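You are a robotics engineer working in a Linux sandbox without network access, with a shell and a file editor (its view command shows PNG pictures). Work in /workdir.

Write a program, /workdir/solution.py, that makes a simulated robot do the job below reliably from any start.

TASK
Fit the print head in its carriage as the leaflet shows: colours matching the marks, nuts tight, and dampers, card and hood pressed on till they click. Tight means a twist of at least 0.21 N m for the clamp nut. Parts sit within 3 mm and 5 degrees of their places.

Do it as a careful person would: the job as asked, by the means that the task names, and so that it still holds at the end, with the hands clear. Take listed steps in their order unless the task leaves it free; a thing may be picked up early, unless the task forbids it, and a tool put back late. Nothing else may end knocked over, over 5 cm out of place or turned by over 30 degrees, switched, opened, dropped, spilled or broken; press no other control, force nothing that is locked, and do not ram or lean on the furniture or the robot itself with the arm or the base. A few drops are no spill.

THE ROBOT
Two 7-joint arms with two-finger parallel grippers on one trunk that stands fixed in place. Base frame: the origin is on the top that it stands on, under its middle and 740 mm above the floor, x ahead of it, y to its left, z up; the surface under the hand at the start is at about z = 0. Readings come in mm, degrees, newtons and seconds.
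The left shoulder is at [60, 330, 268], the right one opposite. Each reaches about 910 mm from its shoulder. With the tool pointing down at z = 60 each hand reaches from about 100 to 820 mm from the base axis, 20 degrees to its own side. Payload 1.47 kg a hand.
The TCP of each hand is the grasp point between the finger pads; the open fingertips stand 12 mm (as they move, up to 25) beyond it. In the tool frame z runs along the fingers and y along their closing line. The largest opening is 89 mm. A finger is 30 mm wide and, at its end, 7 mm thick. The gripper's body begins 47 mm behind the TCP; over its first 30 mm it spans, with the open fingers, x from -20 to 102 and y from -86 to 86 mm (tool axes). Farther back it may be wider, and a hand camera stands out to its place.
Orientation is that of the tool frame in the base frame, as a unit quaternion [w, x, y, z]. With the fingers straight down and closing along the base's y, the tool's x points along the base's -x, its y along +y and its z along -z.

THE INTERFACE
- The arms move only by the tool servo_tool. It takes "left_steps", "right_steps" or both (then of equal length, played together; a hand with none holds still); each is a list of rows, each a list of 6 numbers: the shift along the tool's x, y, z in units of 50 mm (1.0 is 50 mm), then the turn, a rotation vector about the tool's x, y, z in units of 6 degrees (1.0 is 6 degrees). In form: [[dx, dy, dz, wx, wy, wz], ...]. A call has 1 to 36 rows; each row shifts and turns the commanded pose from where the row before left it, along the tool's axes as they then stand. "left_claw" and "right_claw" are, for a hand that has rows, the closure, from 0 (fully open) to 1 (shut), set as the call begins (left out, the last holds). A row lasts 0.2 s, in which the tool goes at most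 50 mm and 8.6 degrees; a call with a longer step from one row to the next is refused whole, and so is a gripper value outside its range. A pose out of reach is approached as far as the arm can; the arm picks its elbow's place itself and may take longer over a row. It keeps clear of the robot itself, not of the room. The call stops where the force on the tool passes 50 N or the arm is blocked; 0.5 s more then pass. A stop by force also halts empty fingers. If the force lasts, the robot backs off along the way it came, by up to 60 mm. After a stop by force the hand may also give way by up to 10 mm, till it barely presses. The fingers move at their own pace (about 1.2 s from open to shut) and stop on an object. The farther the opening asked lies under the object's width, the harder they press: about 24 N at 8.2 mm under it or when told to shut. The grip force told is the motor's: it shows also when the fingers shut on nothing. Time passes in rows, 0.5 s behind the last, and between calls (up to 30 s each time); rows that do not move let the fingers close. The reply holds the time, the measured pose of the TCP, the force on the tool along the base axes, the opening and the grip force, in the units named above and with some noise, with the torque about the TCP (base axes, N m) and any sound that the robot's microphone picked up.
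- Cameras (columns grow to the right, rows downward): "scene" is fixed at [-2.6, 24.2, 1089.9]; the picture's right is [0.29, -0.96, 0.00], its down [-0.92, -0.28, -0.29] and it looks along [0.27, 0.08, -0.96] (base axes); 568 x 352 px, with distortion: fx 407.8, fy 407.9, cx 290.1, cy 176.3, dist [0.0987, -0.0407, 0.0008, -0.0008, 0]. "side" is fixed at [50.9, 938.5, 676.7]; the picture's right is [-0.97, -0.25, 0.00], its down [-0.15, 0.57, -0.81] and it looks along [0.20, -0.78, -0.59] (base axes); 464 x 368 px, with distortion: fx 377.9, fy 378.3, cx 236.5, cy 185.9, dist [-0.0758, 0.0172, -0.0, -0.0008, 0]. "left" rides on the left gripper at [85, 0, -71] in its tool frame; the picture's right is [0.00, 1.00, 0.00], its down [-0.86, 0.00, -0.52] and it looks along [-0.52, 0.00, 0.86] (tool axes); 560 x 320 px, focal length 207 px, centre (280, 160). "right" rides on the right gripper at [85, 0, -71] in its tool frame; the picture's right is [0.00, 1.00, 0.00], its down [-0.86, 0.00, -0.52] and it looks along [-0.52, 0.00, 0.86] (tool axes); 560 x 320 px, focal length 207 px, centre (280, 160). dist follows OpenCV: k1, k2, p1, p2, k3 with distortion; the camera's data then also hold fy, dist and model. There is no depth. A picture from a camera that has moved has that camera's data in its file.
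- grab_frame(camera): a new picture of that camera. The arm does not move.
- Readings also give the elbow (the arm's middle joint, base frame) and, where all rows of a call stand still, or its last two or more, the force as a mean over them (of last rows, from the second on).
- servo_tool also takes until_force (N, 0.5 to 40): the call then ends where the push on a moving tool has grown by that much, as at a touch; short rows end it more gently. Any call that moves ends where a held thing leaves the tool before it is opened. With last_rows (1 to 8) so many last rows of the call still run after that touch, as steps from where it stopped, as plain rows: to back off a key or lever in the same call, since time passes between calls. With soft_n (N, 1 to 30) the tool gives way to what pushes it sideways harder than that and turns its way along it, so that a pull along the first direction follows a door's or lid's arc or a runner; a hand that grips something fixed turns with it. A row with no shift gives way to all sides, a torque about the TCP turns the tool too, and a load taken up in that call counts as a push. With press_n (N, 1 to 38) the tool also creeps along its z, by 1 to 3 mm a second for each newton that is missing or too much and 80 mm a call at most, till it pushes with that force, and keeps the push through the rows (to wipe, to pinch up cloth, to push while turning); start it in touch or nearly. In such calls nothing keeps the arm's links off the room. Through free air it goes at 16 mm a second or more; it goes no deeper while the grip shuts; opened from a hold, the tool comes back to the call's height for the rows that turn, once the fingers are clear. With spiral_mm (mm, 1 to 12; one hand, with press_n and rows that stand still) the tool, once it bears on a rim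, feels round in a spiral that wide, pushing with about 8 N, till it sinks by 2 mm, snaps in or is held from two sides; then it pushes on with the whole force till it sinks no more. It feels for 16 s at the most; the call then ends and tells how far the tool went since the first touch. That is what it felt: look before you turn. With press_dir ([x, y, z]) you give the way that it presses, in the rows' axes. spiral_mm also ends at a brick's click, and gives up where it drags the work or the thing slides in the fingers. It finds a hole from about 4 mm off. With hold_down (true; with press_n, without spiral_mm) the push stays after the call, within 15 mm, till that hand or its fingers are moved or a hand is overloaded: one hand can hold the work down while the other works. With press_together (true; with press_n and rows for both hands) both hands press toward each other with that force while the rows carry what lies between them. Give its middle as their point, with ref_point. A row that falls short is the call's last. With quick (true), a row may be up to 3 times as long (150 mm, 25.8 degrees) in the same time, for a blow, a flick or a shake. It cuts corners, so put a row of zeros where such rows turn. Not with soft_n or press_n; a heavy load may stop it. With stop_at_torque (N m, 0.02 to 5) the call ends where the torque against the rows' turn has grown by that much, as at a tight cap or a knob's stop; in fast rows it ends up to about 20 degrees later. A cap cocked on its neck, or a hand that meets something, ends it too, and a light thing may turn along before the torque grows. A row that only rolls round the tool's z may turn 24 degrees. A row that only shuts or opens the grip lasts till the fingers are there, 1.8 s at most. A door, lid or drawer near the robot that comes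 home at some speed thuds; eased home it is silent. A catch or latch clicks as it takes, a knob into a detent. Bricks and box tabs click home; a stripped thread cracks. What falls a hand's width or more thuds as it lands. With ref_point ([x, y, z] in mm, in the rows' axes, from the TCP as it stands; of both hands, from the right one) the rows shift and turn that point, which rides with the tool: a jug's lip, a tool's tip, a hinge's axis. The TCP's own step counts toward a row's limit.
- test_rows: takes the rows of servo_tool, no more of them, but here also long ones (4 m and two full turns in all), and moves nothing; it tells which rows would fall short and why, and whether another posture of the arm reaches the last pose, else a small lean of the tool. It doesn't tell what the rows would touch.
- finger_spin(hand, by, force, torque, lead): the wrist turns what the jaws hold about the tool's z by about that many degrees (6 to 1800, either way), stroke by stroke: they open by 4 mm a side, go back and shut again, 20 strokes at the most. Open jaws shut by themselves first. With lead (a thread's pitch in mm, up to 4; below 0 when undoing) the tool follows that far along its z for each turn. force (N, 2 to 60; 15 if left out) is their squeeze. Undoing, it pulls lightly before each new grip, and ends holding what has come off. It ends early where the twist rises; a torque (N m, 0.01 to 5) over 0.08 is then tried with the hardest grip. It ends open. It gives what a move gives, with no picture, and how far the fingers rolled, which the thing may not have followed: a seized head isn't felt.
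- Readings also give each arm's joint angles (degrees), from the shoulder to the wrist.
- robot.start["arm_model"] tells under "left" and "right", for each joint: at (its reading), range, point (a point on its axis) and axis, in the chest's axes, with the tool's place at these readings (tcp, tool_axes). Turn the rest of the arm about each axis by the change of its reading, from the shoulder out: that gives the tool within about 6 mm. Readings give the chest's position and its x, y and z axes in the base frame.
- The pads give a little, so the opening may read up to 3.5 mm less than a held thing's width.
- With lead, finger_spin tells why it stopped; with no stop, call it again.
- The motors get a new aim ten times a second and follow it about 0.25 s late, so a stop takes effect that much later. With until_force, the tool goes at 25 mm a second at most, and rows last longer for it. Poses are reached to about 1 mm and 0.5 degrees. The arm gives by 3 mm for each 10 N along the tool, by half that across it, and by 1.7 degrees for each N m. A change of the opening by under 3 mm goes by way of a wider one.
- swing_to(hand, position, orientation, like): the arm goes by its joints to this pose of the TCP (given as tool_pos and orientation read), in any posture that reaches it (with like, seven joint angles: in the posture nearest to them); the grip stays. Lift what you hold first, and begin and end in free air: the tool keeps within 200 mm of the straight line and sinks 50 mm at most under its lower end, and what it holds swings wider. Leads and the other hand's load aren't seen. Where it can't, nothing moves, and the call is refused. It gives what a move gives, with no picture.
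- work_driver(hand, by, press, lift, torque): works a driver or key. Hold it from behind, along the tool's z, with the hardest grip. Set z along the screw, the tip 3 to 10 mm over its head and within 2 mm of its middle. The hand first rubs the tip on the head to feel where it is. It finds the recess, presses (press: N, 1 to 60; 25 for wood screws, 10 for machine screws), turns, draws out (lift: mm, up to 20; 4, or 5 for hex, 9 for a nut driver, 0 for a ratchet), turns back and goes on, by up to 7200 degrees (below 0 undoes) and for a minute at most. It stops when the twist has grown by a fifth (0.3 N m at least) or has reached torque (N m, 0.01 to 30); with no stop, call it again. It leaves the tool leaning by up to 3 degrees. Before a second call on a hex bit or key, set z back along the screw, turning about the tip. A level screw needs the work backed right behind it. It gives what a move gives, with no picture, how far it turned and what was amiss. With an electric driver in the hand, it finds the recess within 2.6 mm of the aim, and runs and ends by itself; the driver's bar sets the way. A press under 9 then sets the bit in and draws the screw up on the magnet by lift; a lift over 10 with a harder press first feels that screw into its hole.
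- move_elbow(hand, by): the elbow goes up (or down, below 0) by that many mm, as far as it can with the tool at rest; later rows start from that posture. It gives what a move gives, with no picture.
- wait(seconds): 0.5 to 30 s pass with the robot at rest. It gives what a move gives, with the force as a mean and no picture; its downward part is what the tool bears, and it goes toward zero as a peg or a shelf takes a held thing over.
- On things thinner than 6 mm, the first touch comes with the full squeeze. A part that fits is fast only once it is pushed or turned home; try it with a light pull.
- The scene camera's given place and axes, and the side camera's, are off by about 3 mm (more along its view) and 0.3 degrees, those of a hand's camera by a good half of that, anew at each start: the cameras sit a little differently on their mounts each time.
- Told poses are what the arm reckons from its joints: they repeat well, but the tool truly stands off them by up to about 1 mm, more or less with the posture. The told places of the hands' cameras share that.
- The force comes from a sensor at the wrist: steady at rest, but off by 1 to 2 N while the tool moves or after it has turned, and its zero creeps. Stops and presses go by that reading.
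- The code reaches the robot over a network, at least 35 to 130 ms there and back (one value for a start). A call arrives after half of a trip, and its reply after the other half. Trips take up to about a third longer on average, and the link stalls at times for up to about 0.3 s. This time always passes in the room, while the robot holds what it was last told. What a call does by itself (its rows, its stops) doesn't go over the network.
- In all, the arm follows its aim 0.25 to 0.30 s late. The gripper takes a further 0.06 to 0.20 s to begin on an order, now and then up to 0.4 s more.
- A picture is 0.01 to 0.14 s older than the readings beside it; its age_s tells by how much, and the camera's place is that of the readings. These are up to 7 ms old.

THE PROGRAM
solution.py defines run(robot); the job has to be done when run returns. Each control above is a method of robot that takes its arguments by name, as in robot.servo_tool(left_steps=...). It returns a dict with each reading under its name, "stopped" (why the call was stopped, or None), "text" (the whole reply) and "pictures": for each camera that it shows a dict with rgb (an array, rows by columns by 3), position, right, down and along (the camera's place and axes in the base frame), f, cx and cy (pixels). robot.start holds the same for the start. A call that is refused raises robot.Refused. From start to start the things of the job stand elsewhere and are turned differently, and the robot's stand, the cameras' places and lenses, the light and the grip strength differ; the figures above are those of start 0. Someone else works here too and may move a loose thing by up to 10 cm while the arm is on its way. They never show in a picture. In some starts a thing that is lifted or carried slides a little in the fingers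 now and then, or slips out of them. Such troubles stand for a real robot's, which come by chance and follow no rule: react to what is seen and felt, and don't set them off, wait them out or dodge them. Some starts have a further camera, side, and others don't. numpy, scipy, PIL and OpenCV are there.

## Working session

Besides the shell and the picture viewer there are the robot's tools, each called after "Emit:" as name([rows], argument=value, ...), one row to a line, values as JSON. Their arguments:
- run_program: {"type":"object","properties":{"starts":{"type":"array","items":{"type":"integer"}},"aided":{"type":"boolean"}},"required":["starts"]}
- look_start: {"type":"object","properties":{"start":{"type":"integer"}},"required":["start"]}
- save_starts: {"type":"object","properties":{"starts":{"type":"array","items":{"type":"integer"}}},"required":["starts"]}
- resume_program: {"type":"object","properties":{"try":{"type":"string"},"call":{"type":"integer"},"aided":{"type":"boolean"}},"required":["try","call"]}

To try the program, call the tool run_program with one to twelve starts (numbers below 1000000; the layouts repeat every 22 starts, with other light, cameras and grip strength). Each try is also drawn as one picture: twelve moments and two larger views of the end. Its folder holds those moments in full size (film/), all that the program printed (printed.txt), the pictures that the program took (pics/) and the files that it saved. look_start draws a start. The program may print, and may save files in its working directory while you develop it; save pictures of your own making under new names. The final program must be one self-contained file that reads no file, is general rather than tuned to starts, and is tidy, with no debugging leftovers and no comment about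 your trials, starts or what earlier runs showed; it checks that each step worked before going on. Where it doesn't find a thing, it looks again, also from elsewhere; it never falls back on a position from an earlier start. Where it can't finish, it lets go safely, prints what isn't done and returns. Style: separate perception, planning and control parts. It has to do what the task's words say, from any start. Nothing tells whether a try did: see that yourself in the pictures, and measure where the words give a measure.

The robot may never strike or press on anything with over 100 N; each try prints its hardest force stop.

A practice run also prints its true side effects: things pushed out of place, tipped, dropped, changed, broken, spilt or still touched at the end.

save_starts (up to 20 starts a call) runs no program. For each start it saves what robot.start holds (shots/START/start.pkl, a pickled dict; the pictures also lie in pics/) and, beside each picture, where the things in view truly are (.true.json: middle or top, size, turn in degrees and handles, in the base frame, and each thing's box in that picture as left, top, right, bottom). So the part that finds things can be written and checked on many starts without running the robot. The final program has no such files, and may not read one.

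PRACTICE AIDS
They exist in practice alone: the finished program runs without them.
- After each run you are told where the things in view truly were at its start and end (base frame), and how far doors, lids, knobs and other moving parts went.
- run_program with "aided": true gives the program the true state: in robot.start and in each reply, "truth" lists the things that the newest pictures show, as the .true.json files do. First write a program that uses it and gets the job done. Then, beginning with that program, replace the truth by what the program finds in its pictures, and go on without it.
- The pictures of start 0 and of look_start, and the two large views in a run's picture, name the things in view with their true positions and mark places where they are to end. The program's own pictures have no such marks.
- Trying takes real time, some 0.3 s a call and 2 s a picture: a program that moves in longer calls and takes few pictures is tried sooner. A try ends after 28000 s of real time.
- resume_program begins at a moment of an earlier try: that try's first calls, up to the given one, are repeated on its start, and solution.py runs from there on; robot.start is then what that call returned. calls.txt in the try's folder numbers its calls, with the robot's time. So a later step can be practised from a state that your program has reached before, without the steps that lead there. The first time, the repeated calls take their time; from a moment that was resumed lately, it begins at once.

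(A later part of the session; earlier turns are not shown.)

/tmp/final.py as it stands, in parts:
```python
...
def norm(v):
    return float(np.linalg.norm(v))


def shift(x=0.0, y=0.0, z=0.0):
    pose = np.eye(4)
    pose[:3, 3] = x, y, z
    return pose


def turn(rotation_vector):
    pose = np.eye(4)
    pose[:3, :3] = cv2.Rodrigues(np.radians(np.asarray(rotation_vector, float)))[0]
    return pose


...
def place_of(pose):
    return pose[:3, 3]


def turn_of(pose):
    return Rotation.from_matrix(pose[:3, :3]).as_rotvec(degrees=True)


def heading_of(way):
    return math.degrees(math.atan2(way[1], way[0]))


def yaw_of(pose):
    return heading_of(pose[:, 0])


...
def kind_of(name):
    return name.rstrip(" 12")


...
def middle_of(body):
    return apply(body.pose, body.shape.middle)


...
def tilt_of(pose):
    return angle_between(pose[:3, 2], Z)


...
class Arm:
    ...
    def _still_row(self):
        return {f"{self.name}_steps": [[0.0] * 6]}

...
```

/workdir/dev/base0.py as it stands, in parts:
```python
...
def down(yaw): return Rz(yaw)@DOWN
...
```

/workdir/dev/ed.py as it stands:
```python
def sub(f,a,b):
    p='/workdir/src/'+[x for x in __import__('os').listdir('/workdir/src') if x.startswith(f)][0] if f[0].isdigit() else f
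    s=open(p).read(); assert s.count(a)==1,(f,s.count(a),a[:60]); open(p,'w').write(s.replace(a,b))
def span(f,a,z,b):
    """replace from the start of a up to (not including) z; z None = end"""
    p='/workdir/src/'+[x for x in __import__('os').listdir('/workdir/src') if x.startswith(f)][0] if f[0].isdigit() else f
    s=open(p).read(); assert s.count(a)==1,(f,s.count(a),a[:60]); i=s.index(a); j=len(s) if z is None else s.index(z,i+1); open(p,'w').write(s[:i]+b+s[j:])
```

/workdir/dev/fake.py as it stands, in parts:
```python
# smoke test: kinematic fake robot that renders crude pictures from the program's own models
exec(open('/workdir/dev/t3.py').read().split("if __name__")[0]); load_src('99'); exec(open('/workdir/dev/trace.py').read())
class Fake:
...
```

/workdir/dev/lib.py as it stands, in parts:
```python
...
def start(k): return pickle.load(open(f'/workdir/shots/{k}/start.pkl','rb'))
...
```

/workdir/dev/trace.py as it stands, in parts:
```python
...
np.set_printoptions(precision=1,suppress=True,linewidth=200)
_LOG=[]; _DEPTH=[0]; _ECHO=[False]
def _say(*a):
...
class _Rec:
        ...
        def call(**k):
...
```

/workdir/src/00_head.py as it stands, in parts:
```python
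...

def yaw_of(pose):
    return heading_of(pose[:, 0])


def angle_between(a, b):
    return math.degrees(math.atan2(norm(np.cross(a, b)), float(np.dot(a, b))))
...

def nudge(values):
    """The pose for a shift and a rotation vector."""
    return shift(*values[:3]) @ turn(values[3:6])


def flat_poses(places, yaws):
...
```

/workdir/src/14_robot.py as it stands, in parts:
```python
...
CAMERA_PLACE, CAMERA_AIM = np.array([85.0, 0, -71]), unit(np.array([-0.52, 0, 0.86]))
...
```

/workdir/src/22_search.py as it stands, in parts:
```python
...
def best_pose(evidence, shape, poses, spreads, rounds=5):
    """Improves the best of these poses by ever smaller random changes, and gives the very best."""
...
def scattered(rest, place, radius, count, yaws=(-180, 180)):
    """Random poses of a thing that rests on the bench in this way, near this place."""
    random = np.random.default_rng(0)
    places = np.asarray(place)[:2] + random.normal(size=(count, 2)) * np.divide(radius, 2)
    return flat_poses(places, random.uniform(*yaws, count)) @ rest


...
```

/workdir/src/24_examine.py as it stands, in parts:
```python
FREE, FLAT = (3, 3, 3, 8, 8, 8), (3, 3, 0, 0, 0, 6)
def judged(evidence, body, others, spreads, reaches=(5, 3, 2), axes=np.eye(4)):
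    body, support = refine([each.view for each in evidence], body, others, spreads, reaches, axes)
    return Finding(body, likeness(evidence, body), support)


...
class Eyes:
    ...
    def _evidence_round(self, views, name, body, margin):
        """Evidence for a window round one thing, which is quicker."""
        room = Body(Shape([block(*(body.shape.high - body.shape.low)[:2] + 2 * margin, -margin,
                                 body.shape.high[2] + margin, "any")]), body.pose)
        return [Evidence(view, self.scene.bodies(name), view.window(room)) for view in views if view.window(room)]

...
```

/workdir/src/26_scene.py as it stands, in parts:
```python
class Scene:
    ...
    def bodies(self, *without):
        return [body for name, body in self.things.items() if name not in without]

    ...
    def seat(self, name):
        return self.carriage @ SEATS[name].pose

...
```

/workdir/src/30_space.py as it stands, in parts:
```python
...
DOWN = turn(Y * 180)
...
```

```bash
cd /workdir; cat src/20_view.py src/22_search.py
```

```text
# ======================================================================================
# Perception
# ======================================================================================

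Sight = namedtuple("Sight", "depth colour paint normal owner glassy")


def bench_colour(rgb):
    """The colour of the bench: of the wide pale areas in a picture, it is the warmest."""
    pixels = rgb.reshape(-1, 3)
    pixels = pixels[(pixels[:, 1] >= 0.45 * np.percentile(pixels[:, 1], 90))]
    tints = np.log((pixels[:, ::2] + 1) / (pixels[:, 1:2] + 1))
    reds, blues = np.arange(-0.1, 0.3, 0.01), np.arange(-0.45, 0.1, 0.01)
    counts = cv2.GaussianBlur(np.histogram2d(*tints.T, bins=(reds, blues))[0], None, 1.2)
    peaks = (counts == cv2.dilate(counts, np.ones((3, 3)))) & (counts > 0.05 * counts.max())
    red, blue = np.unravel_index((peaks * counts * np.exp((reds[1:, None] - blues[1:]) / 0.07)).argmax(), counts.shape)
    distances = np.linalg.norm(tints - [reds[red] + 0.005, blues[blue] + 0.005], axis=1)
    chosen = distances < distances.min() + 0.03
    red, blue = np.median(tints[chosen], axis=0)
    return np.float32(np.percentile(pixels[chosen, 1], 65) * np.exp([red, 0, blue]))


def even_out(rgb):
    """Scales a picture so that the bench has its own colour everywhere, whatever the light."""
    small = cv2.resize(rgb, None, fx=0.25, fy=0.25, interpolation=cv2.INTER_AREA).astype(np.float32)
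    overall = bench_colour(small)
    logs, light = np.log((small + 1) / (overall + 1)), np.zeros_like(small)
    for tint_spread, level_spread, width in ((0.04, 0.3, 14), (0.025, 0.12, 9), (0.02, 0.07, 7)):
        rest = logs - light
        level = rest.mean(2, keepdims=True)
        weight = np.exp(-0.5 * (((rest - level) / tint_spread) ** 2).sum(2) - 0.5 * (level[..., 0] / level_spread) ** 2)
        total = cv2.GaussianBlur(weight, None, width)[..., None] + 0.02
        light += cv2.GaussianBlur(rest * weight[..., None], None, width) / total
    return rgb * cv2.resize(PALETTE[0] / overall * np.exp(-light), rgb.shape[1::-1])


def looks_of(name):
    """The colours that a paint takes in light and shade, and with a sheen on it."""
    darkest, brightest, sheen, warmth = LIGHTING.get(name, (0.4, 1.2, 60, 1.4))
    shade, sheen, warmth, tint = (axis.reshape(-1, 1) for axis in np.meshgrid(
        np.linspace(darkest, brightest, 60), np.linspace(-sheen / 3, sheen, 12), np.linspace(0, warmth, 4), (0, 0.5, 1)))
    lit = PALETTE[PAINT[name]] * shade * np.minimum(shade, 1) ** (warmth * [-0.11, 0, 0.19])
    colours = np.maximum(lit + sheen * (PALETTE[0] / PALETTE[0].mean()) ** tint, 0)
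    return colours * 255 / np.maximum(colours.max(1, keepdims=True), 255)


@functools.lru_cache(maxsize=None)
def match_table():
    """How well each colour, in steps of 3, matches each paint, from 0 to 1."""
    colours = np.indices((86, 86, 86)).reshape(3, -1).T * 3 + 1
    level = colours.mean(1)
    table = np.ones((len(PAINTS), len(colours)), np.float16)
    for name in PAINTS.keys() - {"any", "print"}:
        unlike = np.ones((86, 86, 86), bool)
        unlike[tuple((looks_of(name).T / 3).astype(int))] = False
        spread = 2.5 + 0.016 * level + 0.06 * max(np.ptp(PAINTS[name]) - 40, 0)
        table[PAINT[name]] = np.exp(-0.5 * (3 * distance_transform_edt(unlike).ravel() / spread) ** 2)
    table[PAINT["bench"]] *= np.interp(level / PALETTE[0].mean(), (0.5, 0.7, 0.9), (0.1, 0.5, 1))
    table[PAINT["print"]] = np.interp(level, (120, 160), (1, 0))
    return table


class View:
    """A picture with its camera; `robot` holds the robot's own bodies as they stood then."""

    def __init__(self, picture, camera=None, mount=np.eye(4), robot=()):
        self.told = np.eye(4)
        axes = np.column_stack([picture["right"], picture["down"], picture["along"]])
        self.told[:3, :3] = Rotation.from_matrix(axes).as_matrix()
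        self.told[:3, 3] = picture["position"]
        self.camera, self.pose = camera, self.told @ mount
        self.focal = np.array([picture["f"], picture.get("fy", picture["f"])])
        self.centre = np.array([picture["cx"], picture["cy"]]) - 0.5
        rgb = np.ascontiguousarray(picture["rgb"])
        self.valid = np.ones(rgb.shape[:2], bool)
        if picture.get("dist") is not None:
            lens = np.array([[self.focal[0], 0, self.centre[0]], [0, self.focal[1], self.centre[1]], [0, 0, 1]])
            distortion = np.asarray(picture["dist"], float)
            rgb = cv2.undistort(rgb, lens, distortion)
            self.valid = cv2.undistort(self.valid.astype(np.float32), lens, distortion) > 0.99
        self.rgb = even_out(rgb)
        self.size = np.array(rgb.shape[1::-1])
        self.robot = [body for body in robot if self.window(body) is not None]

    def codes(self):
        """Each pixel's column in the match table."""
        steps = self.rgb * (85.0 / np.maximum(self.rgb.max(2, keepdims=True), 255))
        return steps.astype(np.int32) @ np.int32([86 * 86, 86, 1])

    def window(self, body, margin=0):
        """Left, top, right and bottom of the part of the picture where a body may show, or None."""
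        corners = apply(body.pose, body.shape.corners)
        if (apply(inverse(self.pose), corners)[:, 2] < 1).all():
            return None
        pixels = self.project(corners)
        low = np.maximum(pixels.min(0) - margin, 0).astype(int)
        high = np.minimum(pixels.max(0) + margin + 2, self.size).astype(int)
        return (*low, *high) if (high > low).all() else None

    def near(self, body, others):
        """Those of the other bodies, and of the robot's, that may touch this one in the picture."""
        left, top, right, bottom = self.window(body, 3)
        windows = [(other, self.window(other)) for other in [*others, *self.robot]]
        return [other for other, w in windows if w and w[0] < right and w[2] > left and w[1] < bottom and w[3] > top]

    @property
    def eye(self):
        return place_of(self.pose)

    def project(self, points):
        local = apply(inverse(self.pose), points)
        return local[..., :2] / np.maximum(local[..., 2:], 1.0) * self.focal + self.centre

    def rays(self, pixels):
        flat = (np.asarray(pixels, float) - self.centre) / self.focal
        return unit(np.concatenate([flat, np.ones_like(flat[..., :1])], axis=-1)) @ self.pose[:3, :3].T

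    def on_level(self, pixels, height):
        rays = self.rays(pixels)
        return self.eye + rays * (height - self.eye[2]) / np.minimum(rays[..., 2:], -1e-3)

    def shows(self, pixels, margin=0.0):
        return ((pixels >= margin) & (pixels <= self.size - 1 - margin)).all(-1)

    def sample(self, pixels, image=None):
        """Values at an array of pixel positions with two leading dimensions."""
        return cv2.remap(self.rgb if image is None else image, pixels.astype(np.float32), None,
                         cv2.INTER_LINEAR, borderMode=cv2.BORDER_REPLICATE)

    def expect(self, bodies, pixels):
        """What these pixels would show with these bodies on the bench; owner -1 is the bench."""
        rays = self.rays(pixels)
        count = len(rays)
        depth, glass = np.full(count, 5000.0), np.full(count, np.inf)
        paint, normal = np.zeros(count, int), np.tile(Z, (count, 1))
        owner, glass_owner = np.full(count, -1), np.full(count, -1)
        for index, (shape, pose) in enumerate(bodies):
            distance, colour, face, pane = shape.cast(apply(inverse(pose), self.eye), rays @ pose[:3, :3])
            closer = distance < depth
            depth[closer], paint[closer], owner[closer] = distance[closer], colour[closer], index
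            normal[closer] = face[closer] @ pose[:3, :3].T
            glass_owner[pane < glass] = index
            glass = np.minimum(glass, pane)
        upward = np.clip(normal[:, 2:], -0.5, 1)
        colour = PALETTE[paint] * (np.array([0.7, 0.67, 0.62]) * (1 - upward) + upward)
        glassy = glass < depth
        colour[glassy] = 0.45 * colour[glassy] + 0.55 * PALETTE[PAINT["glass"]]
        owner[glassy] = glass_owner[glassy]
        return Sight(depth, colour, paint, normal, owner, glassy)


class Outline:
    """The edges of one body that a view should show, and where the picture has them."""

    def __init__(self, view, body, others):
        self.view = view
        shape, pose = body
        eye = apply(inverse(pose), view.eye)
        pixel = norm(eye - shape.middle) / view.focal[0]
        points, tangents = shape.edges(eye, 2.0 ** round(math.log2(max(3 * pixel, norm(shape.high - shape.low) / 70))))
        self.points, self.tangents = points, tangents
        pixels, normals = self.project(pose)
        seen = view.shows(pixels, 3) & (apply(inverse(view.pose) @ pose, points)[:, 2] > 10)
        bodies = [body, *others]
        seen[seen] = view.expect(bodies, pixels[seen]).depth > np.linalg.norm(points[seen] - eye, axis=1) - 0.6
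        pixels, normals = pixels[seen], normals[seen]
        before, after = view.expect(bodies, pixels - 0.6 * normals), view.expect(bodies, pixels + 0.6 * normals)
        step = after.colour - before.colour
        self.contrast = np.linalg.norm(step, axis=1)
        keep = (self.contrast > 14) & ((before.owner == 0) | (after.owner == 0))
        keep &= (before.paint != PAINT["any"]) & (after.paint != PAINT["any"])
        self.crease = ((before.paint == after.paint) & (before.glassy == after.glassy))[keep]
        self.glossy = (np.isin(before.paint, GLOSSY) | np.isin(after.paint, GLOSSY))[keep]
        self.points, self.tangents = points[seen][keep], tangents[seen][keep]
        self.step, self.contrast = unit(step[keep]), self.contrast[keep]
        self.sides = np.stack([before.colour[keep], after.colour[keep]], axis=1)
        self.found, self.normals, self.weights = None, None, None

    def project(self, pose):
        pixels = self.view.project(apply(pose, self.points))
        along = self.view.project(apply(pose, self.points + 0.1 * self.tangents)) - pixels
        return pixels, unit(along[:, ::-1] * [1, -1] + 1e-12)

    def search(self, pose, reach):
        """Finds each edge within `reach` pixels of where this pose puts it."""
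        pixels, self.normals = self.project(pose)
        offsets = np.arange(-reach - 1.5, reach + 1.6, 0.5)
        line = pixels[:, None] + offsets[:, None] * self.normals[:, None]
        along = self.normals[:, None, ::-1] * [1, -1]
        profile = sum(self.view.sample(line + k * along) for k in (-1, 0, 1)) / 3
        change = profile[:, 4:] + profile[:, 3:-1] - profile[:, 1:-3] - profile[:, :-4]
        right_way = np.einsum("nkc,nc->nk", change, self.step) / 1.5
        wrong_way = np.sqrt(np.maximum((change ** 2).sum(2) / 1.5 ** 2 - right_way ** 2, 0))
        offsets, middle = offsets[3:-3], right_way[:, 1:-1]
        peak = (middle >= right_way[:, :-2]) & (middle > right_way[:, 2:])
        strength = np.clip((middle - 0.5 * wrong_way[:, 1:-1] - 3) / (0.4 * self.contrast[:, None] + 4), 0, 1.3) * peak
        strength /= np.maximum(1, middle / (2 * self.contrast[:, None] + 20)) ** 2
        best = (strength * np.exp(-0.5 * (offsets / reach) ** 2)).argmax(1)
        rows = np.arange(len(best))
        a, b, c = (right_way[rows, best + k] for k in range(3))
        fraction = np.clip(0.5 * (a - c) / np.minimum(a - 2 * b + c, -1e-6), -0.5, 0.5)
        self.found = pixels + (offsets[best] + 0.5 * fraction)[:, None] * self.normals
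        self.weights = np.minimum(strength[rows, best], 1) * self.worth()

    def worth(self):
        return np.minimum(self.contrast / 60, 1) * np.where(self.crease | self.glossy, 0.4, 1)

    def errors(self, pose, camera=None):
        local = apply(inverse(self.view.pose if camera is None else camera) @ pose, self.points)
        pixels = local[:, :2] / np.maximum(local[:, 2:], 1.0) * self.view.focal + self.view.centre
        return ((pixels - self.found) * self.normals).sum(1)


def robust_solve(errors, weights, values, spreads, scale):
    """Gauss-Newton with outliers weighted down; `spreads` is how far each value may be from zero."""
    for _ in range(3):
        error = errors(values)
        slopes = np.column_stack([(errors(values + 0.01 * step) - error) / 0.01 for step in np.eye(len(values))])
        weight = weights / (1 + (error / scale) ** 2) ** 2
        prior = 1 / np.asarray(spreads, float) ** 2
        values = values - np.linalg.solve(slopes.T @ (slopes * weight[:, None]) + np.diag(prior),
                                          slopes.T @ (weight * error) + prior * values)
    return values



def refine(views, body, others, spreads, reaches=(5, 3, 2), axes=np.eye(4)):
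    """Fits a body's edges to the views. It may shift and turn along these axes by about the spreads.

    Gives the body and the share of its edges that the views bear out.
    """
    pivot = axes.copy()
    pivot[:3, 3] = apply(body.pose, body.shape.middle)
    values, support = np.zeros(6), 0.0

    def posed(values):
        return pivot @ nudge(values) @ inverse(pivot) @ body.pose

    def errors(values):
        pose = posed(values)
        return np.concatenate([outline.errors(pose) for outline in outlines])

    for reach in reaches:
        outlines = outlines_of(views, Body(body.shape, posed(values)), others, reach)
        if not outlines:
            return body, 0.0
        weights = np.concatenate([outline.weights for outline in outlines])
        values = robust_solve(errors, weights, values, np.maximum(spreads, 1e-3), max(0.7, reach / 2.5))
        support = weights @ np.exp(-0.5 * errors(values) ** 2) / (sum(o.worth().sum() for o in outlines) + 2)
    return Body(body.shape, posed(values)), support


def outlines_of(views, body, others, reach):
    outlines = [Outline(view, body, view.near(body, others)) for view in views if view.window(body)]
    outlines = [outline for outline in outlines if len(outline.points) > 3]
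    for outline in outlines:
        outline.search(body.pose, reach)
    return outlines


def calibrate(views, body, body_spreads, mount_spreads):
    """How one camera truly sits on its mount, from its views of a body, and that body's pose."""
    values = np.zeros(12)

    def errors(values):
        pose, mount = body.pose @ nudge(values), nudge(values[6:])
        return np.concatenate([outline.errors(pose, outline.view.told @ mount) for outline in outlines])

    for reach in (8, 6, 4, 3, 2, 2):
        outlines = outlines_of(views, Body(body.shape, body.pose @ nudge(values)), (), reach)
        if not outlines:
            break
        weights = np.concatenate([outline.weights for outline in outlines])
        values = robust_solve(errors, weights, values, np.maximum([*body_spreads, *mount_spreads], 1e-3),
                              max(0.7, reach / 2.5))
        for view in views:
            view.pose = view.told @ nudge(values[6:])
    return nudge(values[6:]), Body(body.shape, body.pose @ nudge(values))


class Evidence:
    """What is left to explain in a view, or in a window of it, besides the bench and the known bodies."""

    def __init__(self, view, bodies, window=None):
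        self.view, self.limits = view, window or (0, 0, *view.size)
        left, top, right, bottom = self.limits
        self.depth = np.zeros(view.valid.shape, np.float32)
        self.depth[top + 1:bottom - 1, left + 1:right - 1] = 5000
        self.depth *= view.valid
        self.bench = match_table()[0][view.codes].astype(np.float32)
        self.explained, self.dark = self.bench.copy(), np.zeros(view.valid.shape, bool)
        for body in [*view.robot, *bodies]:
            self.add(body)

    def draw(self, body):
        """The rows and columns that a body may cover, and its distances and paints there."""
        window = self.view.window(body, 2) or (0, 0, 0, 0)
        left, top = np.maximum(window[:2], self.limits[:2])
        right, bottom = np.maximum(np.minimum(window[2:], self.limits[2:]), (left, top))
        pixels = np.stack(np.meshgrid(np.arange(left, right), np.arange(top, bottom)), axis=-1)
        rays = self.view.rays(pixels.reshape(-1, 2)) @ body.pose[:3, :3]
        depth, paint, _, glass = body.shape.cast(apply(inverse(body.pose), self.view.eye), rays)
        paint[glass < depth] = PAINT["glass"]
        size = pixels.shape[:2]
        return np.s_[top:bottom, left:right], np.minimum(depth, glass).reshape(size), paint.reshape(size)

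    def add(self, body):
        area, depth, paints = self.draw(body)
        closer = depth < self.depth[area]
        self.depth[area][closer], self.dark[area][closer] = depth[closer], np.isin(paints[closer], DARK)
        for paint in np.unique(paints[closer]):
            near = cv2.dilate((closer & (paints == paint)).astype(np.uint8), np.ones((5, 5), np.uint8))
            self.explained[area] = np.maximum(self.explained[area], near * match_table()[paint][self.view.codes[area]])

    def rate(self, shape, poses):
        """For many poses of a shape: how much more of the view it would explain, and how much of it would show."""
        places, normals, areas, paints = shape.skin
        local = (inverse(self.view.pose) @ poses).astype(np.float32)
        x, y, z = np.moveaxis(local[:, :3, :3] @ places.T + local[:, :3, 3:], 1, 0)
        eyes = -np.einsum("nij,ni->nj", local[:, :3, :3], local[:, :3, 3])
        square = x * x + y * y + z * z
        columns, rows = (np.clip(side / np.maximum(z, 1) * np.float32(focal) + np.float32(centre + 0.5), 0, size - 1)
                         .astype(int) for side, focal, centre, size in
                         zip((x, y), self.view.focal, self.view.centre, self.view.size))
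        pixels = rows * self.view.size[0] + columns
        weight = np.maximum(eyes @ normals.T - (places * normals).sum(1), 0) / square * areas.astype(np.float32)
        weight *= square < (self.depth.take(pixels) + 4) ** 2
        gain = match_table()[paints, self.view.codes.take(pixels)] - self.explained.take(pixels)
        return np.array([(weight * gain).sum(1), weight.sum(1)])

    def rate_exactly(self, body):
        """As `rate`, for one pose and pixel by pixel. Black on dark and pale on the bench count for a little."""
        area, depth, paints = self.draw(body)
        shown = depth < self.depth[area] + 4
        explained = self.explained[area] * np.where(self.dark[area] & np.isin(paints, DARK), 0.65, 1)
        explained -= 0.2 * self.bench[area] * np.isin(paints, PALE)
        gain = match_table()[paints[shown], self.view.codes[area][shown]] - explained[shown]
        weight = depth[shown] / self.view.focal.prod()
        return np.array([weight @ gain, weight.sum()])

    def from_above(self, places, paints):
        """For a grid of places: unexplained paint of these kinds, bench, and how well each place is seen."""
        unexplained = np.maximum(match_table()[paints].max(0)[self.view.codes] - self.explained, 0)
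        layers = self.view.sample(self.view.project(places), np.dstack([unexplained, self.bench, self.depth]))
        distance = np.linalg.norm(places - self.view.eye, axis=-1)
        weight = (distance < layers[..., 2] + 25) * 300 / distance
        return np.array([layers[..., 0] * weight, layers[..., 1] * weight, weight])


def likely_places(evidence, places, paints, width, count):
    """The places of a grid where a patch of these paints, about this wide, lies alone on the bench."""
    paint, bench, weight = sum((each.from_above(places, paints) for each in evidence), np.zeros((3, *places.shape[:2])))
    cell = norm(places[0, 1] - places[0, 0])

    def mean(layer, spread):
        return cv2.GaussianBlur(layer, None, spread / cell) / (cv2.GaussianBlur(weight, None, spread / cell) + 0.1)

    merit = (mean(paint, width / 3) - mean(paint, width)) * np.minimum(mean(bench, width / 2 + 25), 0.45) ** 2
    found = []
    while len(found) < count and merit.max() > 0.002:
        found.append(places[np.unravel_index(merit.argmax(), merit.shape)])
        merit[np.linalg.norm(places - found[-1], axis=-1) < width] = 0
    return found


def shaken(poses, centre, spreads, random):
    """The poses, each shifted and turned at random about the shape's centre, along the base axes."""
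    noise = random.normal(size=(len(poses), 6)) * spreads
    result = poses.copy()
    result[:, :3, :3] = Rotation.from_rotvec(noise[:, 3:], degrees=True).as_matrix() @ poses[:, :3, :3]
    result[:, :3, 3] += noise[:, :3] + (poses - result)[:, :3, :3] @ centre
    return result


def best_pose(evidence, shape, poses, spreads, rounds=5):
    """Improves the best of these poses by ever smaller random changes, and gives the very best."""
    random = np.random.default_rng(0)
    for done in range(rounds + 1):
        gains = sum(each.rate(shape, poses) for each in evidence)[0]
        best = poses[np.argsort(-gains)[:max(16 >> done, 3)]]
        copies = np.repeat(best, 200 // len(best), axis=0)
        poses = np.concatenate([best, shaken(copies, shape.middle, np.multiply(spreads, 0.7 ** done), random)])
    return poses[0]


def scattered(rest, place, radius, count, yaws=(-180, 180)):
    """Random poses of a thing that rests on the bench in this way, near this place."""
    random = np.random.default_rng(0)
    places = np.asarray(place)[:2] + random.normal(size=(count, 2)) * np.divide(radius, 2)
    return flat_poses(places, random.uniform(*yaws, count)) @ rest


def likeness(evidence, body):
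    """From -1, where the views show bare bench, to 1, where they show just this body; 0 if it is hidden."""
    gain, weight = sum((each.rate_exactly(body) for each in evidence), np.zeros(2))
    return gain / (weight + 0.3)


Finding = namedtuple("Finding", "body likeness support")
CERTAIN, SURE, LIKELY = 0.62, 0.5, 0.3


def merit_of(finding):
    return np.clip(finding.likeness, 0, 0.6) ** (1 / 3) * finding.support ** (2 / 3)


def grid_of(pose, xs, ys, height, cell=5.0):
    return apply(pose, np.stack(np.meshgrid(np.arange(*xs, cell), np.arange(*ys, cell), [height]), axis=-1)[:, :, 0])


def find_at(evidence, kind, place, others):
    """The pose of a thing of this kind, flat on the bench near this place, that explains the most."""
    shape, width = SHAPES[kind], KINDS[kind].width
    views, results = [each.view for each in evidence], []
    for lie in KINDS[kind].lies:
        rest = shift(z=max(place[2] - shape.middle[2], 0)) @ resting(shape, lie)
        pose = best_pose(evidence, shape, scattered(rest, place, width / 3.5, int(7 * width)),
                         (width / 20 + 1, width / 20 + 1, 0, 0, 0, 600 / width), rounds=4)
        for half_turn in (0, 180) if kind in ("carriage", "head") or tilt_of(pose) % 180 > 1 else (0,):
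            body = Body(shape, about(middle_of(Body(shape, pose)), turn(Z * half_turn)) @ pose)
            results.append((sum(each.rate_exactly(body) for each in evidence)[0] * (0.93 if any(lie) else 1), body))
    results.sort(key=lambda result: -result[0])
    findings = []
    for _, body in results[:2 if kind in ("carriage", "head") else 1]:
        body, support = refine(views, body, others, (3, 3, 0, 0, 0, 5), (3, 2))
        findings.append(Finding(body, likeness(evidence, body), support))
    return max(findings, key=merit_of)


def find_anywhere(evidence, kind, places, others, not_at=()):
    """The best finding of a thing of this kind over a grid of places, or None."""
    paints = [PAINT[paint] for paint in KINDS[kind].paints]
    findings = []
    for place in likely_places(evidence, places, paints, KINDS[kind].width, 5 + len(not_at)):
        if any(norm(place - wrong) < 25 for wrong in not_at):
            continue
        probe = Body(SHAPES[kind], shift(*place - SHAPES[kind].middle))
        shown = sorted(evidence, key=lambda each: -each.rate(probe.shape, probe.pose[None])[1, 0])
        findings.append(find_at(shown[:4], kind, place, others))
        if merit_of(findings[-1]) > SURE:
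            break
    return max(findings, key=merit_of, default=None)


def find_leaflet(evidence, carriage):
    """The leaflet stands behind the carriage and faces it."""
    shape = SHAPES["leaflet"]
    guesses = carriage @ scattered(turn(X * LEAFLET_LEAN), (0, 220), (300, 100), 5000, (-20, 20))
    return Body(LEAFLET_STAND, best_pose(evidence, shape, guesses, (14, 14, 0, 0, 0, 4), rounds=7))


def find_bench(evidence, carriage):
    """How far the bench reaches along the carriage's x and y: to where its colour ends all along a line."""
    span, cell = (-1000, 1000), 10
    _, bench, weight = sum(each.from_above(grid_of(carriage, span, span, 0, cell), [0]) for each in evidence)
    share, seen, ticks, limits = bench / (weight + 1e-6), weight > 0, np.arange(*span, cell), []
    for axis, side in itertools.product((1, 0), (-1, 1)):
        lines, known = (np.moveaxis(layer, axis, 0)[::side, np.abs(ticks) < 400] for layer in (share, seen))
        known = known[:-3] & known[3:]
        drop = ((lines[:-3] - lines[3:]) * known).sum(1) / (known.sum(1) + 10) * (side * ticks[::side][:-3] > 280)
        limits.append(ticks[::side][drop.argmax()] if drop.max() > 0.2 else side * 800)
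    return limits[:2], limits[2:]
```

```bash
cd /workdir; cat src/24_examine.py; ls runs | tail -5; df -h /workdir | tail -1
```

```text
FREE, FLAT = (3, 3, 3, 8, 8, 8), (3, 3, 0, 0, 0, 6)


def judged(evidence, body, others, spreads, reaches=(5, 3, 2), axes=np.eye(4)):
    body, support = refine([each.view for each in evidence], body, others, spreads, reaches, axes)
    return Finding(body, likeness(evidence, body), support)


def levelled(body):
    """The body with the face that is nearest to level set level, and on the bench if it nearly is."""
    up = max([side * axis for axis in body.pose[:3, :3].T for side in (-1, 1)], key=lambda axis: axis[2])
    body = Body(body.shape, about(middle_of(body), turn_onto(up, Z)) @ body.pose)
    return Body(body.shape, shift(z=-lowest_of(body) if lowest_of(body) < 2.5 else 0) @ body.pose)


def rolled_level(body):
    """A round body, rolled about its axis so that its x is level."""
    x, y = body.pose[2, :2]
    return Body(body.shape, body.pose @ turn(Z * math.degrees(math.atan2(-x, y))))


def displacement(body, other):
    """How far apart two poses of a body put any point of it."""
    return np.linalg.norm(apply(body.pose - other.pose, body.shape.points), axis=1).max()


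def examine(evidence, kind, guess, others):
    """The pose of a thing near this guess from close views, however it lies or leans."""
    shape, width = SHAPES[kind], KINDS[kind].width
    findings = [judged(evidence, guess, others, FREE)]
    if merit_of(findings[0]) < CERTAIN or tilt_of(findings[0].body.pose) > 5:
        bodies = []
        for lie in KINDS[kind].lies:
            rest = shift(z=max(lowest_of(guess), 0)) @ resting(shape, lie)
            pose = best_pose(evidence, shape, scattered(rest, middle_of(guess), width / 3, 400), (2, 2, 2, *[250 / width] * 3))
            bodies += [Body(shape, pose @ about(shape.middle, turn(half))) for half in (0 * X, 180 * X, 180 * Z)
                       if kind == "head" or not half[2]]
        bodies.sort(key=lambda body: -sum(each.rate_exactly(body) for each in evidence)[0])
        findings += [judged(evidence, body, others, FREE) for body in bodies[:4]]
    best = max(findings, key=lambda finding: merit_of(finding) + min(lowest_of(finding.body) + 2, 0) / 30)
    level = levelled(best.body)
    flat = judged(evidence, level, others, (3, 3, 2 * (lowest_of(level) > 1), 0, 0, 6), (3, 2))
    if displacement(level, best.body) < 3.5 or merit_of(flat) > merit_of(best) - 0.02:
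        best = flat
    body = Body(shape, shift(z=max(-lowest_of(best.body), 0)) @ best.body.pose)
    return best._replace(body=rolled_level(body) if kind == "nut" else body)


class Eyes:
    """Takes pictures and keeps the scene up to date with them."""

    def __init__(self, rig, scene):
        self.rig, self.scene = rig, scene
        self.mounts = {camera: np.eye(4) for camera in rig.cameras}
        self.fixed_cameras = [camera for camera in self.mounts if camera not in ("left", "right")]
        self.phantoms = []

    def view(self, camera):
        return View(self.rig.picture(camera), camera, self.mounts[camera], self.rig.bodies())

    def overview(self):
        return [self.view(camera) for camera in self.mounts]

    def _evidence(self, views, *without):
        return [Evidence(view, self.scene.bodies(*without)) for view in views]

    def _evidence_round(self, views, name, body, margin):
        """Evidence for a window round one thing, which is quicker."""
        room = Body(Shape([block(*(body.shape.high - body.shape.low)[:2] + 2 * margin, -margin,
                                 body.shape.high[2] + margin, "any")]), body.pose)
        return [Evidence(view, self.scene.bodies(name), view.window(room)) for view in views if view.window(room)]

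    def find_workplace(self, views):
        """Finds the carriage, the leaflet and the bench's edges; tells whether it did."""
        evidence = self._evidence(views, *self.scene.things)
        carriage = find_anywhere(evidence, "carriage", grid_of(np.eye(4), (-100, 850), (-800, 800), 16), [])
        if carriage is None or merit_of(carriage) < LIKELY:
            return False
        self.scene.things["carriage"] = carriage.body
        self.find_surroundings(views)
        return True

    def find_surroundings(self, views):
        evidence = self._evidence(views, "leaflet")
        self.scene.things["leaflet"] = find_leaflet(evidence, self.scene.carriage)
        for each in evidence:
            each.add(self.scene.things["leaflet"])
        self.scene.bench = find_bench(evidence, self.scene.carriage)

    def calibrate(self, views):
        """Learns from its views of the carriage how a camera sits; a hand's camera also places the carriage."""
        camera, carriage = views[0].camera, self.scene.things["carriage"]
        if camera in self.fixed_cameras:
            self.mounts[camera], _ = calibrate(views, carriage, np.zeros(6), (3, 3, 6, 0.3, 0.3, 0.3))
        else:
            carriage = find_at(self._evidence(views, "carriage"), "carriage", middle_of(carriage), []).body
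            self.mounts[camera], self.scene.things["carriage"] = calibrate(
                views, carriage, (10, 10, 0, 0, 0, 5), (2, 2, 2, 0.25, 0.25, 0.25))

    def missing(self):
        names = [name for kind in KINDS for name in ([f"{kind} 1", f"{kind} 2"] if kind == "nut" else [kind])]
        return [name for name in names if name not in self.scene.things]

    def _find(self, name, evidence):
        kind, places = kind_of(name), self.scene.ground(self.scene.grid(self.scene.bench, 25, 5.0))
        return find_anywhere(evidence, kind, places + Z * SHAPES[kind].middle[2], self.scene.bodies(name),
                             [place for each, place in self.phantoms if each == kind])

    def find_missing(self, views):
        evidence = self._evidence(views) if self.missing() else []
        for name in self.missing():
            finding = self._find(name, evidence)
            if finding and merit_of(finding) > LIKELY:
                self.scene.things[name] = finding.body
                for each in evidence:
                    each.add(finding.body)

    def examine(self, name, views):
        """Places a thing exactly from close views, or forgets it if it isn't there; tells which."""
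        finding = Finding(self.scene.things[name], 0, 0)
        for _ in range(3):
            guess = finding.body
            evidence = self._evidence_round(views, name, guess, 30)
            finding = examine(evidence, kind_of(name), guess, self.scene.bodies(name)) if evidence else finding
            if finding.likeness <= 0 or norm(middle_of(finding.body) - middle_of(guess)) < 8:
                break
        if merit_of(finding) > LIKELY + 0.03:
            self.scene.things[name] = finding.body
        else:
            self.scene.lose(name, middle_of(self.scene.things[name]))
        return name in self.scene.things

    def review(self, name, views):
        """Examines a thing and its loose neighbours, and follows up whatever else has left its place."""
        for each in set(self.scene.loose()) - {name}:
            body = self.scene.things[each]
            if likeness(self._evidence_round(views, each, body, 5), body) < -0.2:
                finding = self._find(each, self._evidence(views, each))
                if finding and merit_of(finding) > (SURE - 0.1 if displacement(finding.body, body) < 250 else CERTAIN):
                    self.scene.things[each] = finding.body
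        for each in self.scene.neighbours(name, 60):
            body = self.scene.things[each]
            if not self.examine(each, views) and likeness(self._evidence_round(views, each, body, 5), body) > -0.2:
                self.scene.things[each] = body
        found = self.examine(name, views)
        self.find_missing(views)
        return found

    def follow(self, name, view):
        """The thing as one close view shows it, or as known if that is unclear; None if it has gone."""
        body = self.scene.things[name]
        finding = judged(self._evidence_round([view], name, body, 10), body, self.scene.bodies(name), (2, 2, 0, 0, 0, 3))
        if finding.likeness < 0.12:
            return None
        return finding.body if merit_of(finding) > LIKELY + 0.05 else body

    def just_gripped(self, name, view, held, tool):
        """Where a part is between the fingers, before it is lifted."""
        evidence, others = self._evidence_round([view], name, held, 20), self.scene.bodies(name)
        finding = judged(evidence, held, others, (1, 0.3, 0.02, 0.02, 0.02, 0.2), (4, 2), tool)
        return finding.body if merit_of(finding) > LIKELY else held

    def slid(self, name, view, held, tool):
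        """Where a held part is now if it has slid along the pads, else None. The simpler account is preferred."""
        def worth(finding):
            return finding.support + 0.4 * finding.likeness

        evidence, others = self._evidence_round([view], name, held, 35), self.scene.bodies(name)
        steady = judged(evidence, held, others, (0.1, 0.1, 0, 0, 0, 0), (2,), tool)
        sunk = max((judged(evidence, Body(held.shape, shift(z=-depth) @ held.pose), others, (0, 0.1, 2, 0, 0, 0),
                           (3, 2), tool) for depth in range(0, 28, 4)), key=worth)
        free = max((judged(evidence, start, others, (4, 0.1, 6, 0, 8, 0), (12, 8, 5, 3, 2), tool)
                    for start in (held, sunk.body)), key=worth)
        moved = free if worth(free) > worth(sunk) + 0.05 else sunk
        before, after = (view.project(apply(body.pose, body.shape.skin[0])) for body in (held, moved.body))
        plain = np.linalg.norm(after - before, axis=1).mean() > 2 and worth(moved) > worth(steady) + 0.2
        return moved.body if plain else None

    def carriage_in(self, view, name, held):
        """The carriage's pose as this view shows it, which shares the errors of the hand's own pose."""
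        others = [*self.scene.bodies(name, "carriage"), held]
        body, support = refine([view], self.scene.things["carriage"], others, (2, 2, 0.1, 0, 0, 0.3), (4, 3, 2))
        return body.pose if support > 0.25 else self.scene.carriage
014_start74
014_start79
014_start80
014_start83
014_start86
/dev/vda        252G  6.6G   75G   9% /
```

```bash
cd /workdir; cat src/*.py > /tmp/final.py; python3 - <<'E'
import ast,re,collections
s=open('/tmp/final.py').read()
t=ast.parse(s)
names=[]
for n in ast.walk(t):
    if isinstance(n,(ast.FunctionDef,ast.ClassDef)): names.append(n.name)
for n in t.body:
    if isinstance(n,ast.Assign):
        for x in ast.walk(n.targets[0]):
            if isinstance(x,ast.Name): names.append(x.id)
    if isinstance(n,(ast.Import,ast.ImportFrom)):
        names+=[(a.asname or a.name) for a in n.names]
for n in sorted(set(names)):
    if len(re.findall(r'\b'+n+r'\b',s))<2: print('unused',n)
for i,l in enumerate(s.split('\n')):
    if len(l)>120: print(i+1,len(l),l)
print([m.start() for m in re.finditer(r'\n{4,}',s)])
E
cat dev/ed.py; cat dev/mc.sh; sed -n 1,200p dev/mc.py
```

```text
unused FLAT
unused on_level
unused yaw_of
147 121     "glass": (0.7, 1.2, 15, 1), "label": (0.6, 1.2, 10, 1.6), "paper": (0.75, 1.25, 10, 1), "slate": (0.6, 1.2, 25, 0.6),
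545 121         np.linspace(darkest, brightest, 60), np.linspace(-sheen / 3, sheen, 12), np.linspace(0, warmth, 4), (0, 0.5, 1)))
1004 127             pose = best_pose(evidence, shape, scattered(rest, middle_of(guess), width / 3, 400), (2, 2, 2, *[250 / width] * 3))
1121 121         finding = judged(self._evidence_round([view], name, body, 10), body, self.scene.bodies(name), (2, 2, 0, 0, 0, 3))
1516 126             tool = shift(*point) @ turn(Z * yaw) @ DOWN @ turn(lean) @ shift(*-CAMERA_PLACE - CAMERA_AIM * distance * stretch)
1752 121         return {f"{self.name}_steps": [np.r_[place_of(change) / 50, turn_of(change) / 6].tolist() for change in changes]}
1774 124         self.rig.call("servo_tool", **self._still_row(), press_n=8, spiral_mm=radius, press_dir=(-self.aim[2, :3]).tolist())
2005 124         """Looks at the part and the carriage, goes to this height over the seat, and gives the tool's pose for the seat."""
2008 121         if norm(turn_of(error)) > 6 or kind_of(self.name) == "nut" and max(norm(self.held[:2, 3]), tilt_of(error)) > 2.5:
2081 121         views, places = [], [place, *(middle_of(body) for name, body in self.scene.things.items() if name == "carriage")]
2097 121         """Looks for the carriage as the arms stand, then from high over the room ahead; gives the views that show it."""
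[2335, 35993]
def sub(f,a,b):
    p='/workdir/src/'+[x for x in __import__('os').listdir('/workdir/src') if x.startswith(f)][0] if f[0].isdigit() else f
    s=open(p).read(); assert s.count(a)==1,(f,s.count(a),a[:60]); open(p,'w').write(s.replace(a,b))
def span(f,a,z,b):
    """replace from the start of a up to (not including) z; z None = end"""
    p='/workdir/src/'+[x for x in __import__('os').listdir('/workdir/src') if x.startswith(f)][0] if f[0].isdigit() else f
    s=open(p).read(); assert s.count(a)==1,(f,s.count(a),a[:60]); i=s.index(a); j=len(s) if z is None else s.index(z,i+1); open(p,'w').write(s[:i]+b+s[j:])
cd /workdir; export OMP_NUM_THREADS=1 OPENBLAS_NUM_THREADS=1
(python3 dev/mc.py $(seq $1 2 $2) > /tmp/mc1.txt 2>&1 & python3 dev/mc.py $(seq $(($1+1)) 2 $2) > /tmp/mc2.txt 2>&1; wait)
cat /tmp/mc1.txt /tmp/mc2.txt | sort -n > /tmp/mc.txt; grep -v "cpu[0-9]* *$" /tmp/mc.txt; grep -c " ok " /tmp/mc.txt; grep -o "sw[0-9]*/[0-9]*" /tmp/mc.txt | tr -d sw | awk -F/ '{a+=$1;b+=$2}END{print a/NR,b/NR}'
# Monte Carlo of planning and piloting with perfect eyes.  usage: mc.py seeds...  (seed<22: the real layout)
exec(open('/workdir/dev/t3.py').read().split("if __name__")[0]); load_src('99')
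import io,os,re
def world(seed):
    k=seed%22; sc,_=mock(k)
    if seed<22: return sc
    R=np.random.default_rng(seed); C=sc.carriage; pool={n:[] for n in SEATS}
    for j in range(22):
        o,_=mock(j)
        if norm(place_of(o.carriage)-place_of(C))<80 and abs(yaw_of(o.carriage)-yaw_of(C))<1:
            for n in SEATS: pool[n].append(middle_of(o.things[n])+place_of(C)-place_of(o.carriage))
    small=[p for n in SEATS if n not in('head','frame','hood') for p in pool[n]]; big=[p for n in('head','frame','hood') for p in pool[n]]
    for n in SEATS: del sc.things[n]
    feet=[Body(ARM_FOOT,shift(60,s*330,268)) for s in(-1,1)]
    for n in sorted(SEATS,key=lambda n:n not in('head','frame','hood')):
        while 1:
            P=big if n in('head','frame','hood') else small; p=P[R.integers(len(P))][:2]+R.normal(0,30,2); sh=SHAPES[kind_of(n)]
            lie=[(0,90,0),(90,0,0)][int(R.random()<.3)] if n in INKS and R.random()<.07 else (0,0,0)
            b=Body(sh,flat_pose(*p,R.uniform(-180,180))@resting(sh,lie))
            if Boxes([b]).gap(Boxes(sc.bodies()))>12 and Boxes([b]).gap(Boxes([*feet,POLE[0]]),50)>45: break
        sc.things[n]=b
    return sc
class Fake:
    class Refused(Exception): pass
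    def __init__(s,seed):
        s.start=start(seed%22); s.rd={a:b for a,b in s.start.items() if a!='pictures'}; s.sc=world(seed); s.K=linkages(s.start); s.T={h:toolpose(s.rd,h) for h in s.K}; s.held={}; s.t=0; s.n=0; s.notes=[]
    def rep(s,**k): return {**s.rd,'stopped':None,'text':'rose to the torque','heard':'snap',**k}
    def put(s,h,T,like=None):
        s.T[h]=T; s.rd[h+'_tool_pos']=place_of(T).tolist(); s.rd[h+'_orientation']=np.roll(Rotation.from_matrix(T[:3,:3]).as_quat(),1).tolist()
        if like is None:
            ps,_=s.K[h].postures(T); like=ps[np.argmin(np.linalg.norm(ps-s.rd[h+'_joint angles'],axis=1))] if len(ps) else s.rd[h+'_joint angles']
        s.rd[h+'_joint angles']=list(like)
        if h in s.held: n,p=s.held[h]; s.sc.things[n]=Body(s.sc.things[n].shape,T@p)
    def wait(s,**k): return s.rep()
    def test_rows(s,**k): return {'text':'every row'}
    def swing_to(s,hand,position,orientation,like):
        h=hand; o='left' if h=='right' else 'right'; q=np.array(like); A=s.K[h].bodies(q,s.rd[h+'_opening']); B=s.K[o].bodies(np.array(s.rd[o+'_joint angles']),s.rd[o+'_opening'])
        why='other' if Boxes(A[2:]).gap(Boxes(B))<9 else 'self' if Boxes(A[6:]).gap(Boxes(A[:4]))<17 else 'q6' if -6<q[5]<5 else None
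        if why: s.notes.append('R'+why); raise s.Refused(why)
        if h in s.held:
            pts=np.array([place_of(s.K[h].tool(p)) for p in np.linspace(s.rd[h+'_joint angles'],q,12)]); loc=apply(inverse(s.sc.carriage),pts); (x0,x1),(y0,y1)=job.scene.footing
            if pts[:,2].max()>260: s.notes.append('hi%d'%(pts[:,2].max()//100))
            if min(loc[:,0].min()-x0,x1-loc[:,0].max(),loc[:,1].min()-y0)<-10: s.notes.append('edge')
        s.t+=1.3+effort(q,s.rd[h+'_joint angles']); s.n+=1; s.put(h,s.K[h].tool(q),like); return s.rep()
    def finger_spin(s,**k): return s.rep()
    def servo_tool(s,**k):
        h='left' if 'left_steps' in k else 'right'; T=s.T[h]; c=k.get(h+'_claw')
        if c==1:
            n=s.name; s.held[h]=(n,inverse(T)@s.sc.things[n].pose); s.rd[h+'_opening']=s.width
        elif c is not None: s.held.pop(h,0); s.rd[h+'_opening']=(1-c)*WIDEST
        for r in k[h+'_steps']: T=T@shift(*np.multiply(r[:3],50))@turn(np.multiply(r[3:],6))
        s.put(h,T)
        if h in s.held:
            n=s.held[h][0]; a,z,_=s.sc.misfit(n,s.sc.things[n].pose); z=z if a<5 else lowest_of(s.sc.things[n])
            if z<-1: s.put(h,shift(z=-z)@T); return s.rep(stopped='touch')
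        return s.rep()
def trial(seed,verbose=False):
    global job,F
    F=f=Fake(seed); W=f.sc; moves=[]
    def know(e,*a): e.scene.things.update({n:b for n,b in W.things.items() if n not in e.scene.things}); return True
    def wp(e,v): e.scene.things.update({n:W.things[n] for n in('carriage','leaflet')}); e.scene.bench=W.bench; return True
    def review(e,n,v):
        if len(v)<2: f.notes.append(f'views{len(v)}')
        e.scene.things[n]=W.things[n]; return len(v)>0
    Eyes.view=lambda e,c:type('V',(),{'camera':c}); Eyes.find_workplace=wp; Eyes.calibrate=Eyes.find_surroundings=Eyes.slid=lambda *a:None; Eyes.find_missing=know; Eyes.review=review
    Eyes.follow=lambda e,n,v:W.things[n]; Eyes.just_gripped=lambda e,n,v,h,t:W.things[n]; Eyes.carriage_in=lambda e,*a:W.carriage
    if not hasattr(Carry,'_run'): Carry._run=Carry.run
    def crun(c):
        p=c.plan; f.name=p.name; f.width=p.grasp.width; d=c.scene.misfit(p.name,p.target)[0]<1
        if not d or p.cost>12: moves.append(f"{p.name[:2]}{'' if d else '>'}{p.arm.name[0].upper()}{p.cost:.0f}")
        if verbose: print('carry',p.name,p.arm.name,round(p.cost,1),d)
        c._run()
    Carry.run=crun
    t=time.process_time(); out=io.StringIO(); job=Job(f); res='ok'
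    with contextlib.redirect_stdout(sys.stdout if verbose else out):
        try: job.survey(); job.assemble()
        except Mishap as e: res='FAIL '+str(e)
        job.withdraw()
    cnt=lambda l:' '.join(f'{k}*{v}' if v>1 else k for k,v in Counter(l).items())
    print(seed,res,f'sw{f.n}/{f.t:.0f}s cpu{time.process_time()-t:.0f}',*moves,cnt(f.notes),cnt('['+l[14:-1][-28:]+']' for l in out.getvalue().splitlines()),flush=True)
if __name__=='__main__':
    ATTEMPTS=6
    for a in sys.argv[1:]:
        if a.isdigit(): trial(int(a),'v' in sys.argv)
```

```bash
cd /workdir; grep -n "def load_src" -A8 dev/*.py | head -30; python3 - <<'E'
exec(open('/workdir/dev/ed.py').read())
sub('00','''def yaw_of(pose):
    return heading_of(pose[:, 0])


''','')
sub('00',"float)\n\n\n\ndef nudge","float)\n\n\ndef nudge")
sub('20',"return values\n\n\n\ndef refine","return values\n\n\ndef refine")
span('20',"    def on_level","    def shows","")
sub('24',"FREE, FLAT = (3, 3, 3, 8, 8, 8), (3, 3, 0, 0, 0, 6)","FREE = (3, 3, 3, 8, 8, 8)  # Spreads for a body that may shift and turn every way.")
sub('10','''    "glass": (0.7, 1.2, 15, 1), "label": (0.6, 1.2, 10, 1.6), "paper": (0.75, 1.25, 10, 1), "slate": (0.6, 1.2, 25, 0.6),
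''','''    "glass": (0.7, 1.2, 15, 1), "label": (0.6, 1.2, 10, 1.6), "paper": (0.75, 1.25, 10, 1),
    "slate": (0.6, 1.2, 25, 0.6),
''')
sub('20','''        np.linspace(darkest, brightest, 60), np.linspace(-sheen / 3, sheen, 12), np.linspace(0, warmth, 4), (0, 0.5, 1)))''',
'''        np.linspace(darkest, brightest, 60), np.linspace(-sheen / 3, sheen, 12),
        np.linspace(0, warmth, 4), (0, 0.5, 1)))''')
sub('24','''            pose = best_pose(evidence, shape, scattered(rest, middle_of(guess), width / 3, 400), (2, 2, 2, *[250 / width] * 3))
''','''            guesses = scattered(rest, middle_of(guess), width / 3, 400)
            pose = best_pose(evidence, shape, guesses, (2, 2, 2, *[250 / width] * 3))
''')
sub('24','''        body = self.scene.things[name]
        finding = judged(self._evidence_round([view], name, body, 10), body, self.scene.bodies(name), (2, 2, 0, 0, 0, 3))
''','''        body, others = self.scene.things[name], self.scene.bodies(name)
        finding = judged(self._evidence_round([view], name, body, 10), body, others, (2, 2, 0, 0, 0, 3))
''')
sub('32','''            tool = shift(*point) @ turn(Z * yaw) @ DOWN @ turn(lean) @ shift(*-CAMERA_PLACE - CAMERA_AIM * distance * stretch)
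''','''            in_focus = CAMERA_PLACE + CAMERA_AIM * distance * stretch
            tool = shift(*point) @ turn(Z * yaw) @ DOWN @ turn(lean) @ shift(*-in_focus)
''')
sub('40','''        return {f"{self.name}_steps": [np.r_[place_of(change) / 50, turn_of(change) / 6].tolist() for change in changes]}
''','''        return {f"{self.name}_steps": [np.r_[place_of(each) / 50, turn_of(each) / 6].tolist() for each in changes]}
''')
sub('40','''        self.rig.call("servo_tool", **self._still_row(), press_n=8, spiral_mm=radius, press_dir=(-self.aim[2, :3]).tolist())
''','''        down = -self.aim[2, :3]
        self.rig.call("servo_tool", **self._still_row(), press_n=8, spiral_mm=radius, press_dir=down.tolist())
''')
sub('42','''"""Looks at the part and the carriage, goes to this height over the seat, and gives the tool's pose for the seat."""''',
'''"""Looks at part and carriage, goes to this height over the seat, and gives the tool's pose for the seat."""''')
sub('42','''        if norm(turn_of(error)) > 6 or kind_of(self.name) == "nut" and max(norm(self.held[:2, 3]), tilt_of(error)) > 2.5:
''','''        would_wobble = kind_of(self.name) == "nut" and max(norm(self.held[:2, 3]), tilt_of(error)) > 2.5
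        if norm(turn_of(error)) > 6 or would_wobble:
''')
sub('50','''        views, places = [], [place, *(middle_of(body) for name, body in self.scene.things.items() if name == "carriage")]
''','''        carriage = self.scene.things.get("carriage")
        views, places = [], [place, middle_of(carriage)] if carriage else [place]
''')
sub('50','''"""Looks for the carriage as the arms stand, then from high over the room ahead; gives the views that show it."""''',
'''"""Looks for the carriage as the arms stand, then from high up ahead; gives the views that show it."""''')
sub('/workdir/dev/trace.py',"_LOG=[];","def yaw_of(p): return heading_of(p[:,0])\n_LOG=[];")
E
```

```text
dev/lib.py:4:def load_src(upto='99'):
dev/lib.py-5-    for f in sorted(glob.glob('/workdir/src/*.py')):
dev/lib.py-6-        if f.split('/')[-1][:2]<=upto: exec(compile(open(f).read(),f,'exec'),globals())
dev/lib.py-7-def toolpose(rd,h):
dev/lib.py-8-    T=np.eye(4);q=rd[h+'_orientation'];T[:3,:3]=Rotation.from_quat([*q[1:],q[0]]).as_matrix();T[:3,3]=rd[h+'_tool_pos'];return T
dev/lib.py-9-def grid(ims,cols,name='/workdir/v/m.png'):
dev/lib.py-10-    ims=list(ims); H=max(i.shape[0] for i in ims); W=max(i.shape[1] for i in ims)
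dev/lib.py-11-    ims=[np.pad(i,((0,H-i.shape[0]),(0,W-i.shape[1]),(0,0))) for i in ims]
dev/lib.py-12-    while len(ims)%cols: ims.append(ims[0]*0)
```

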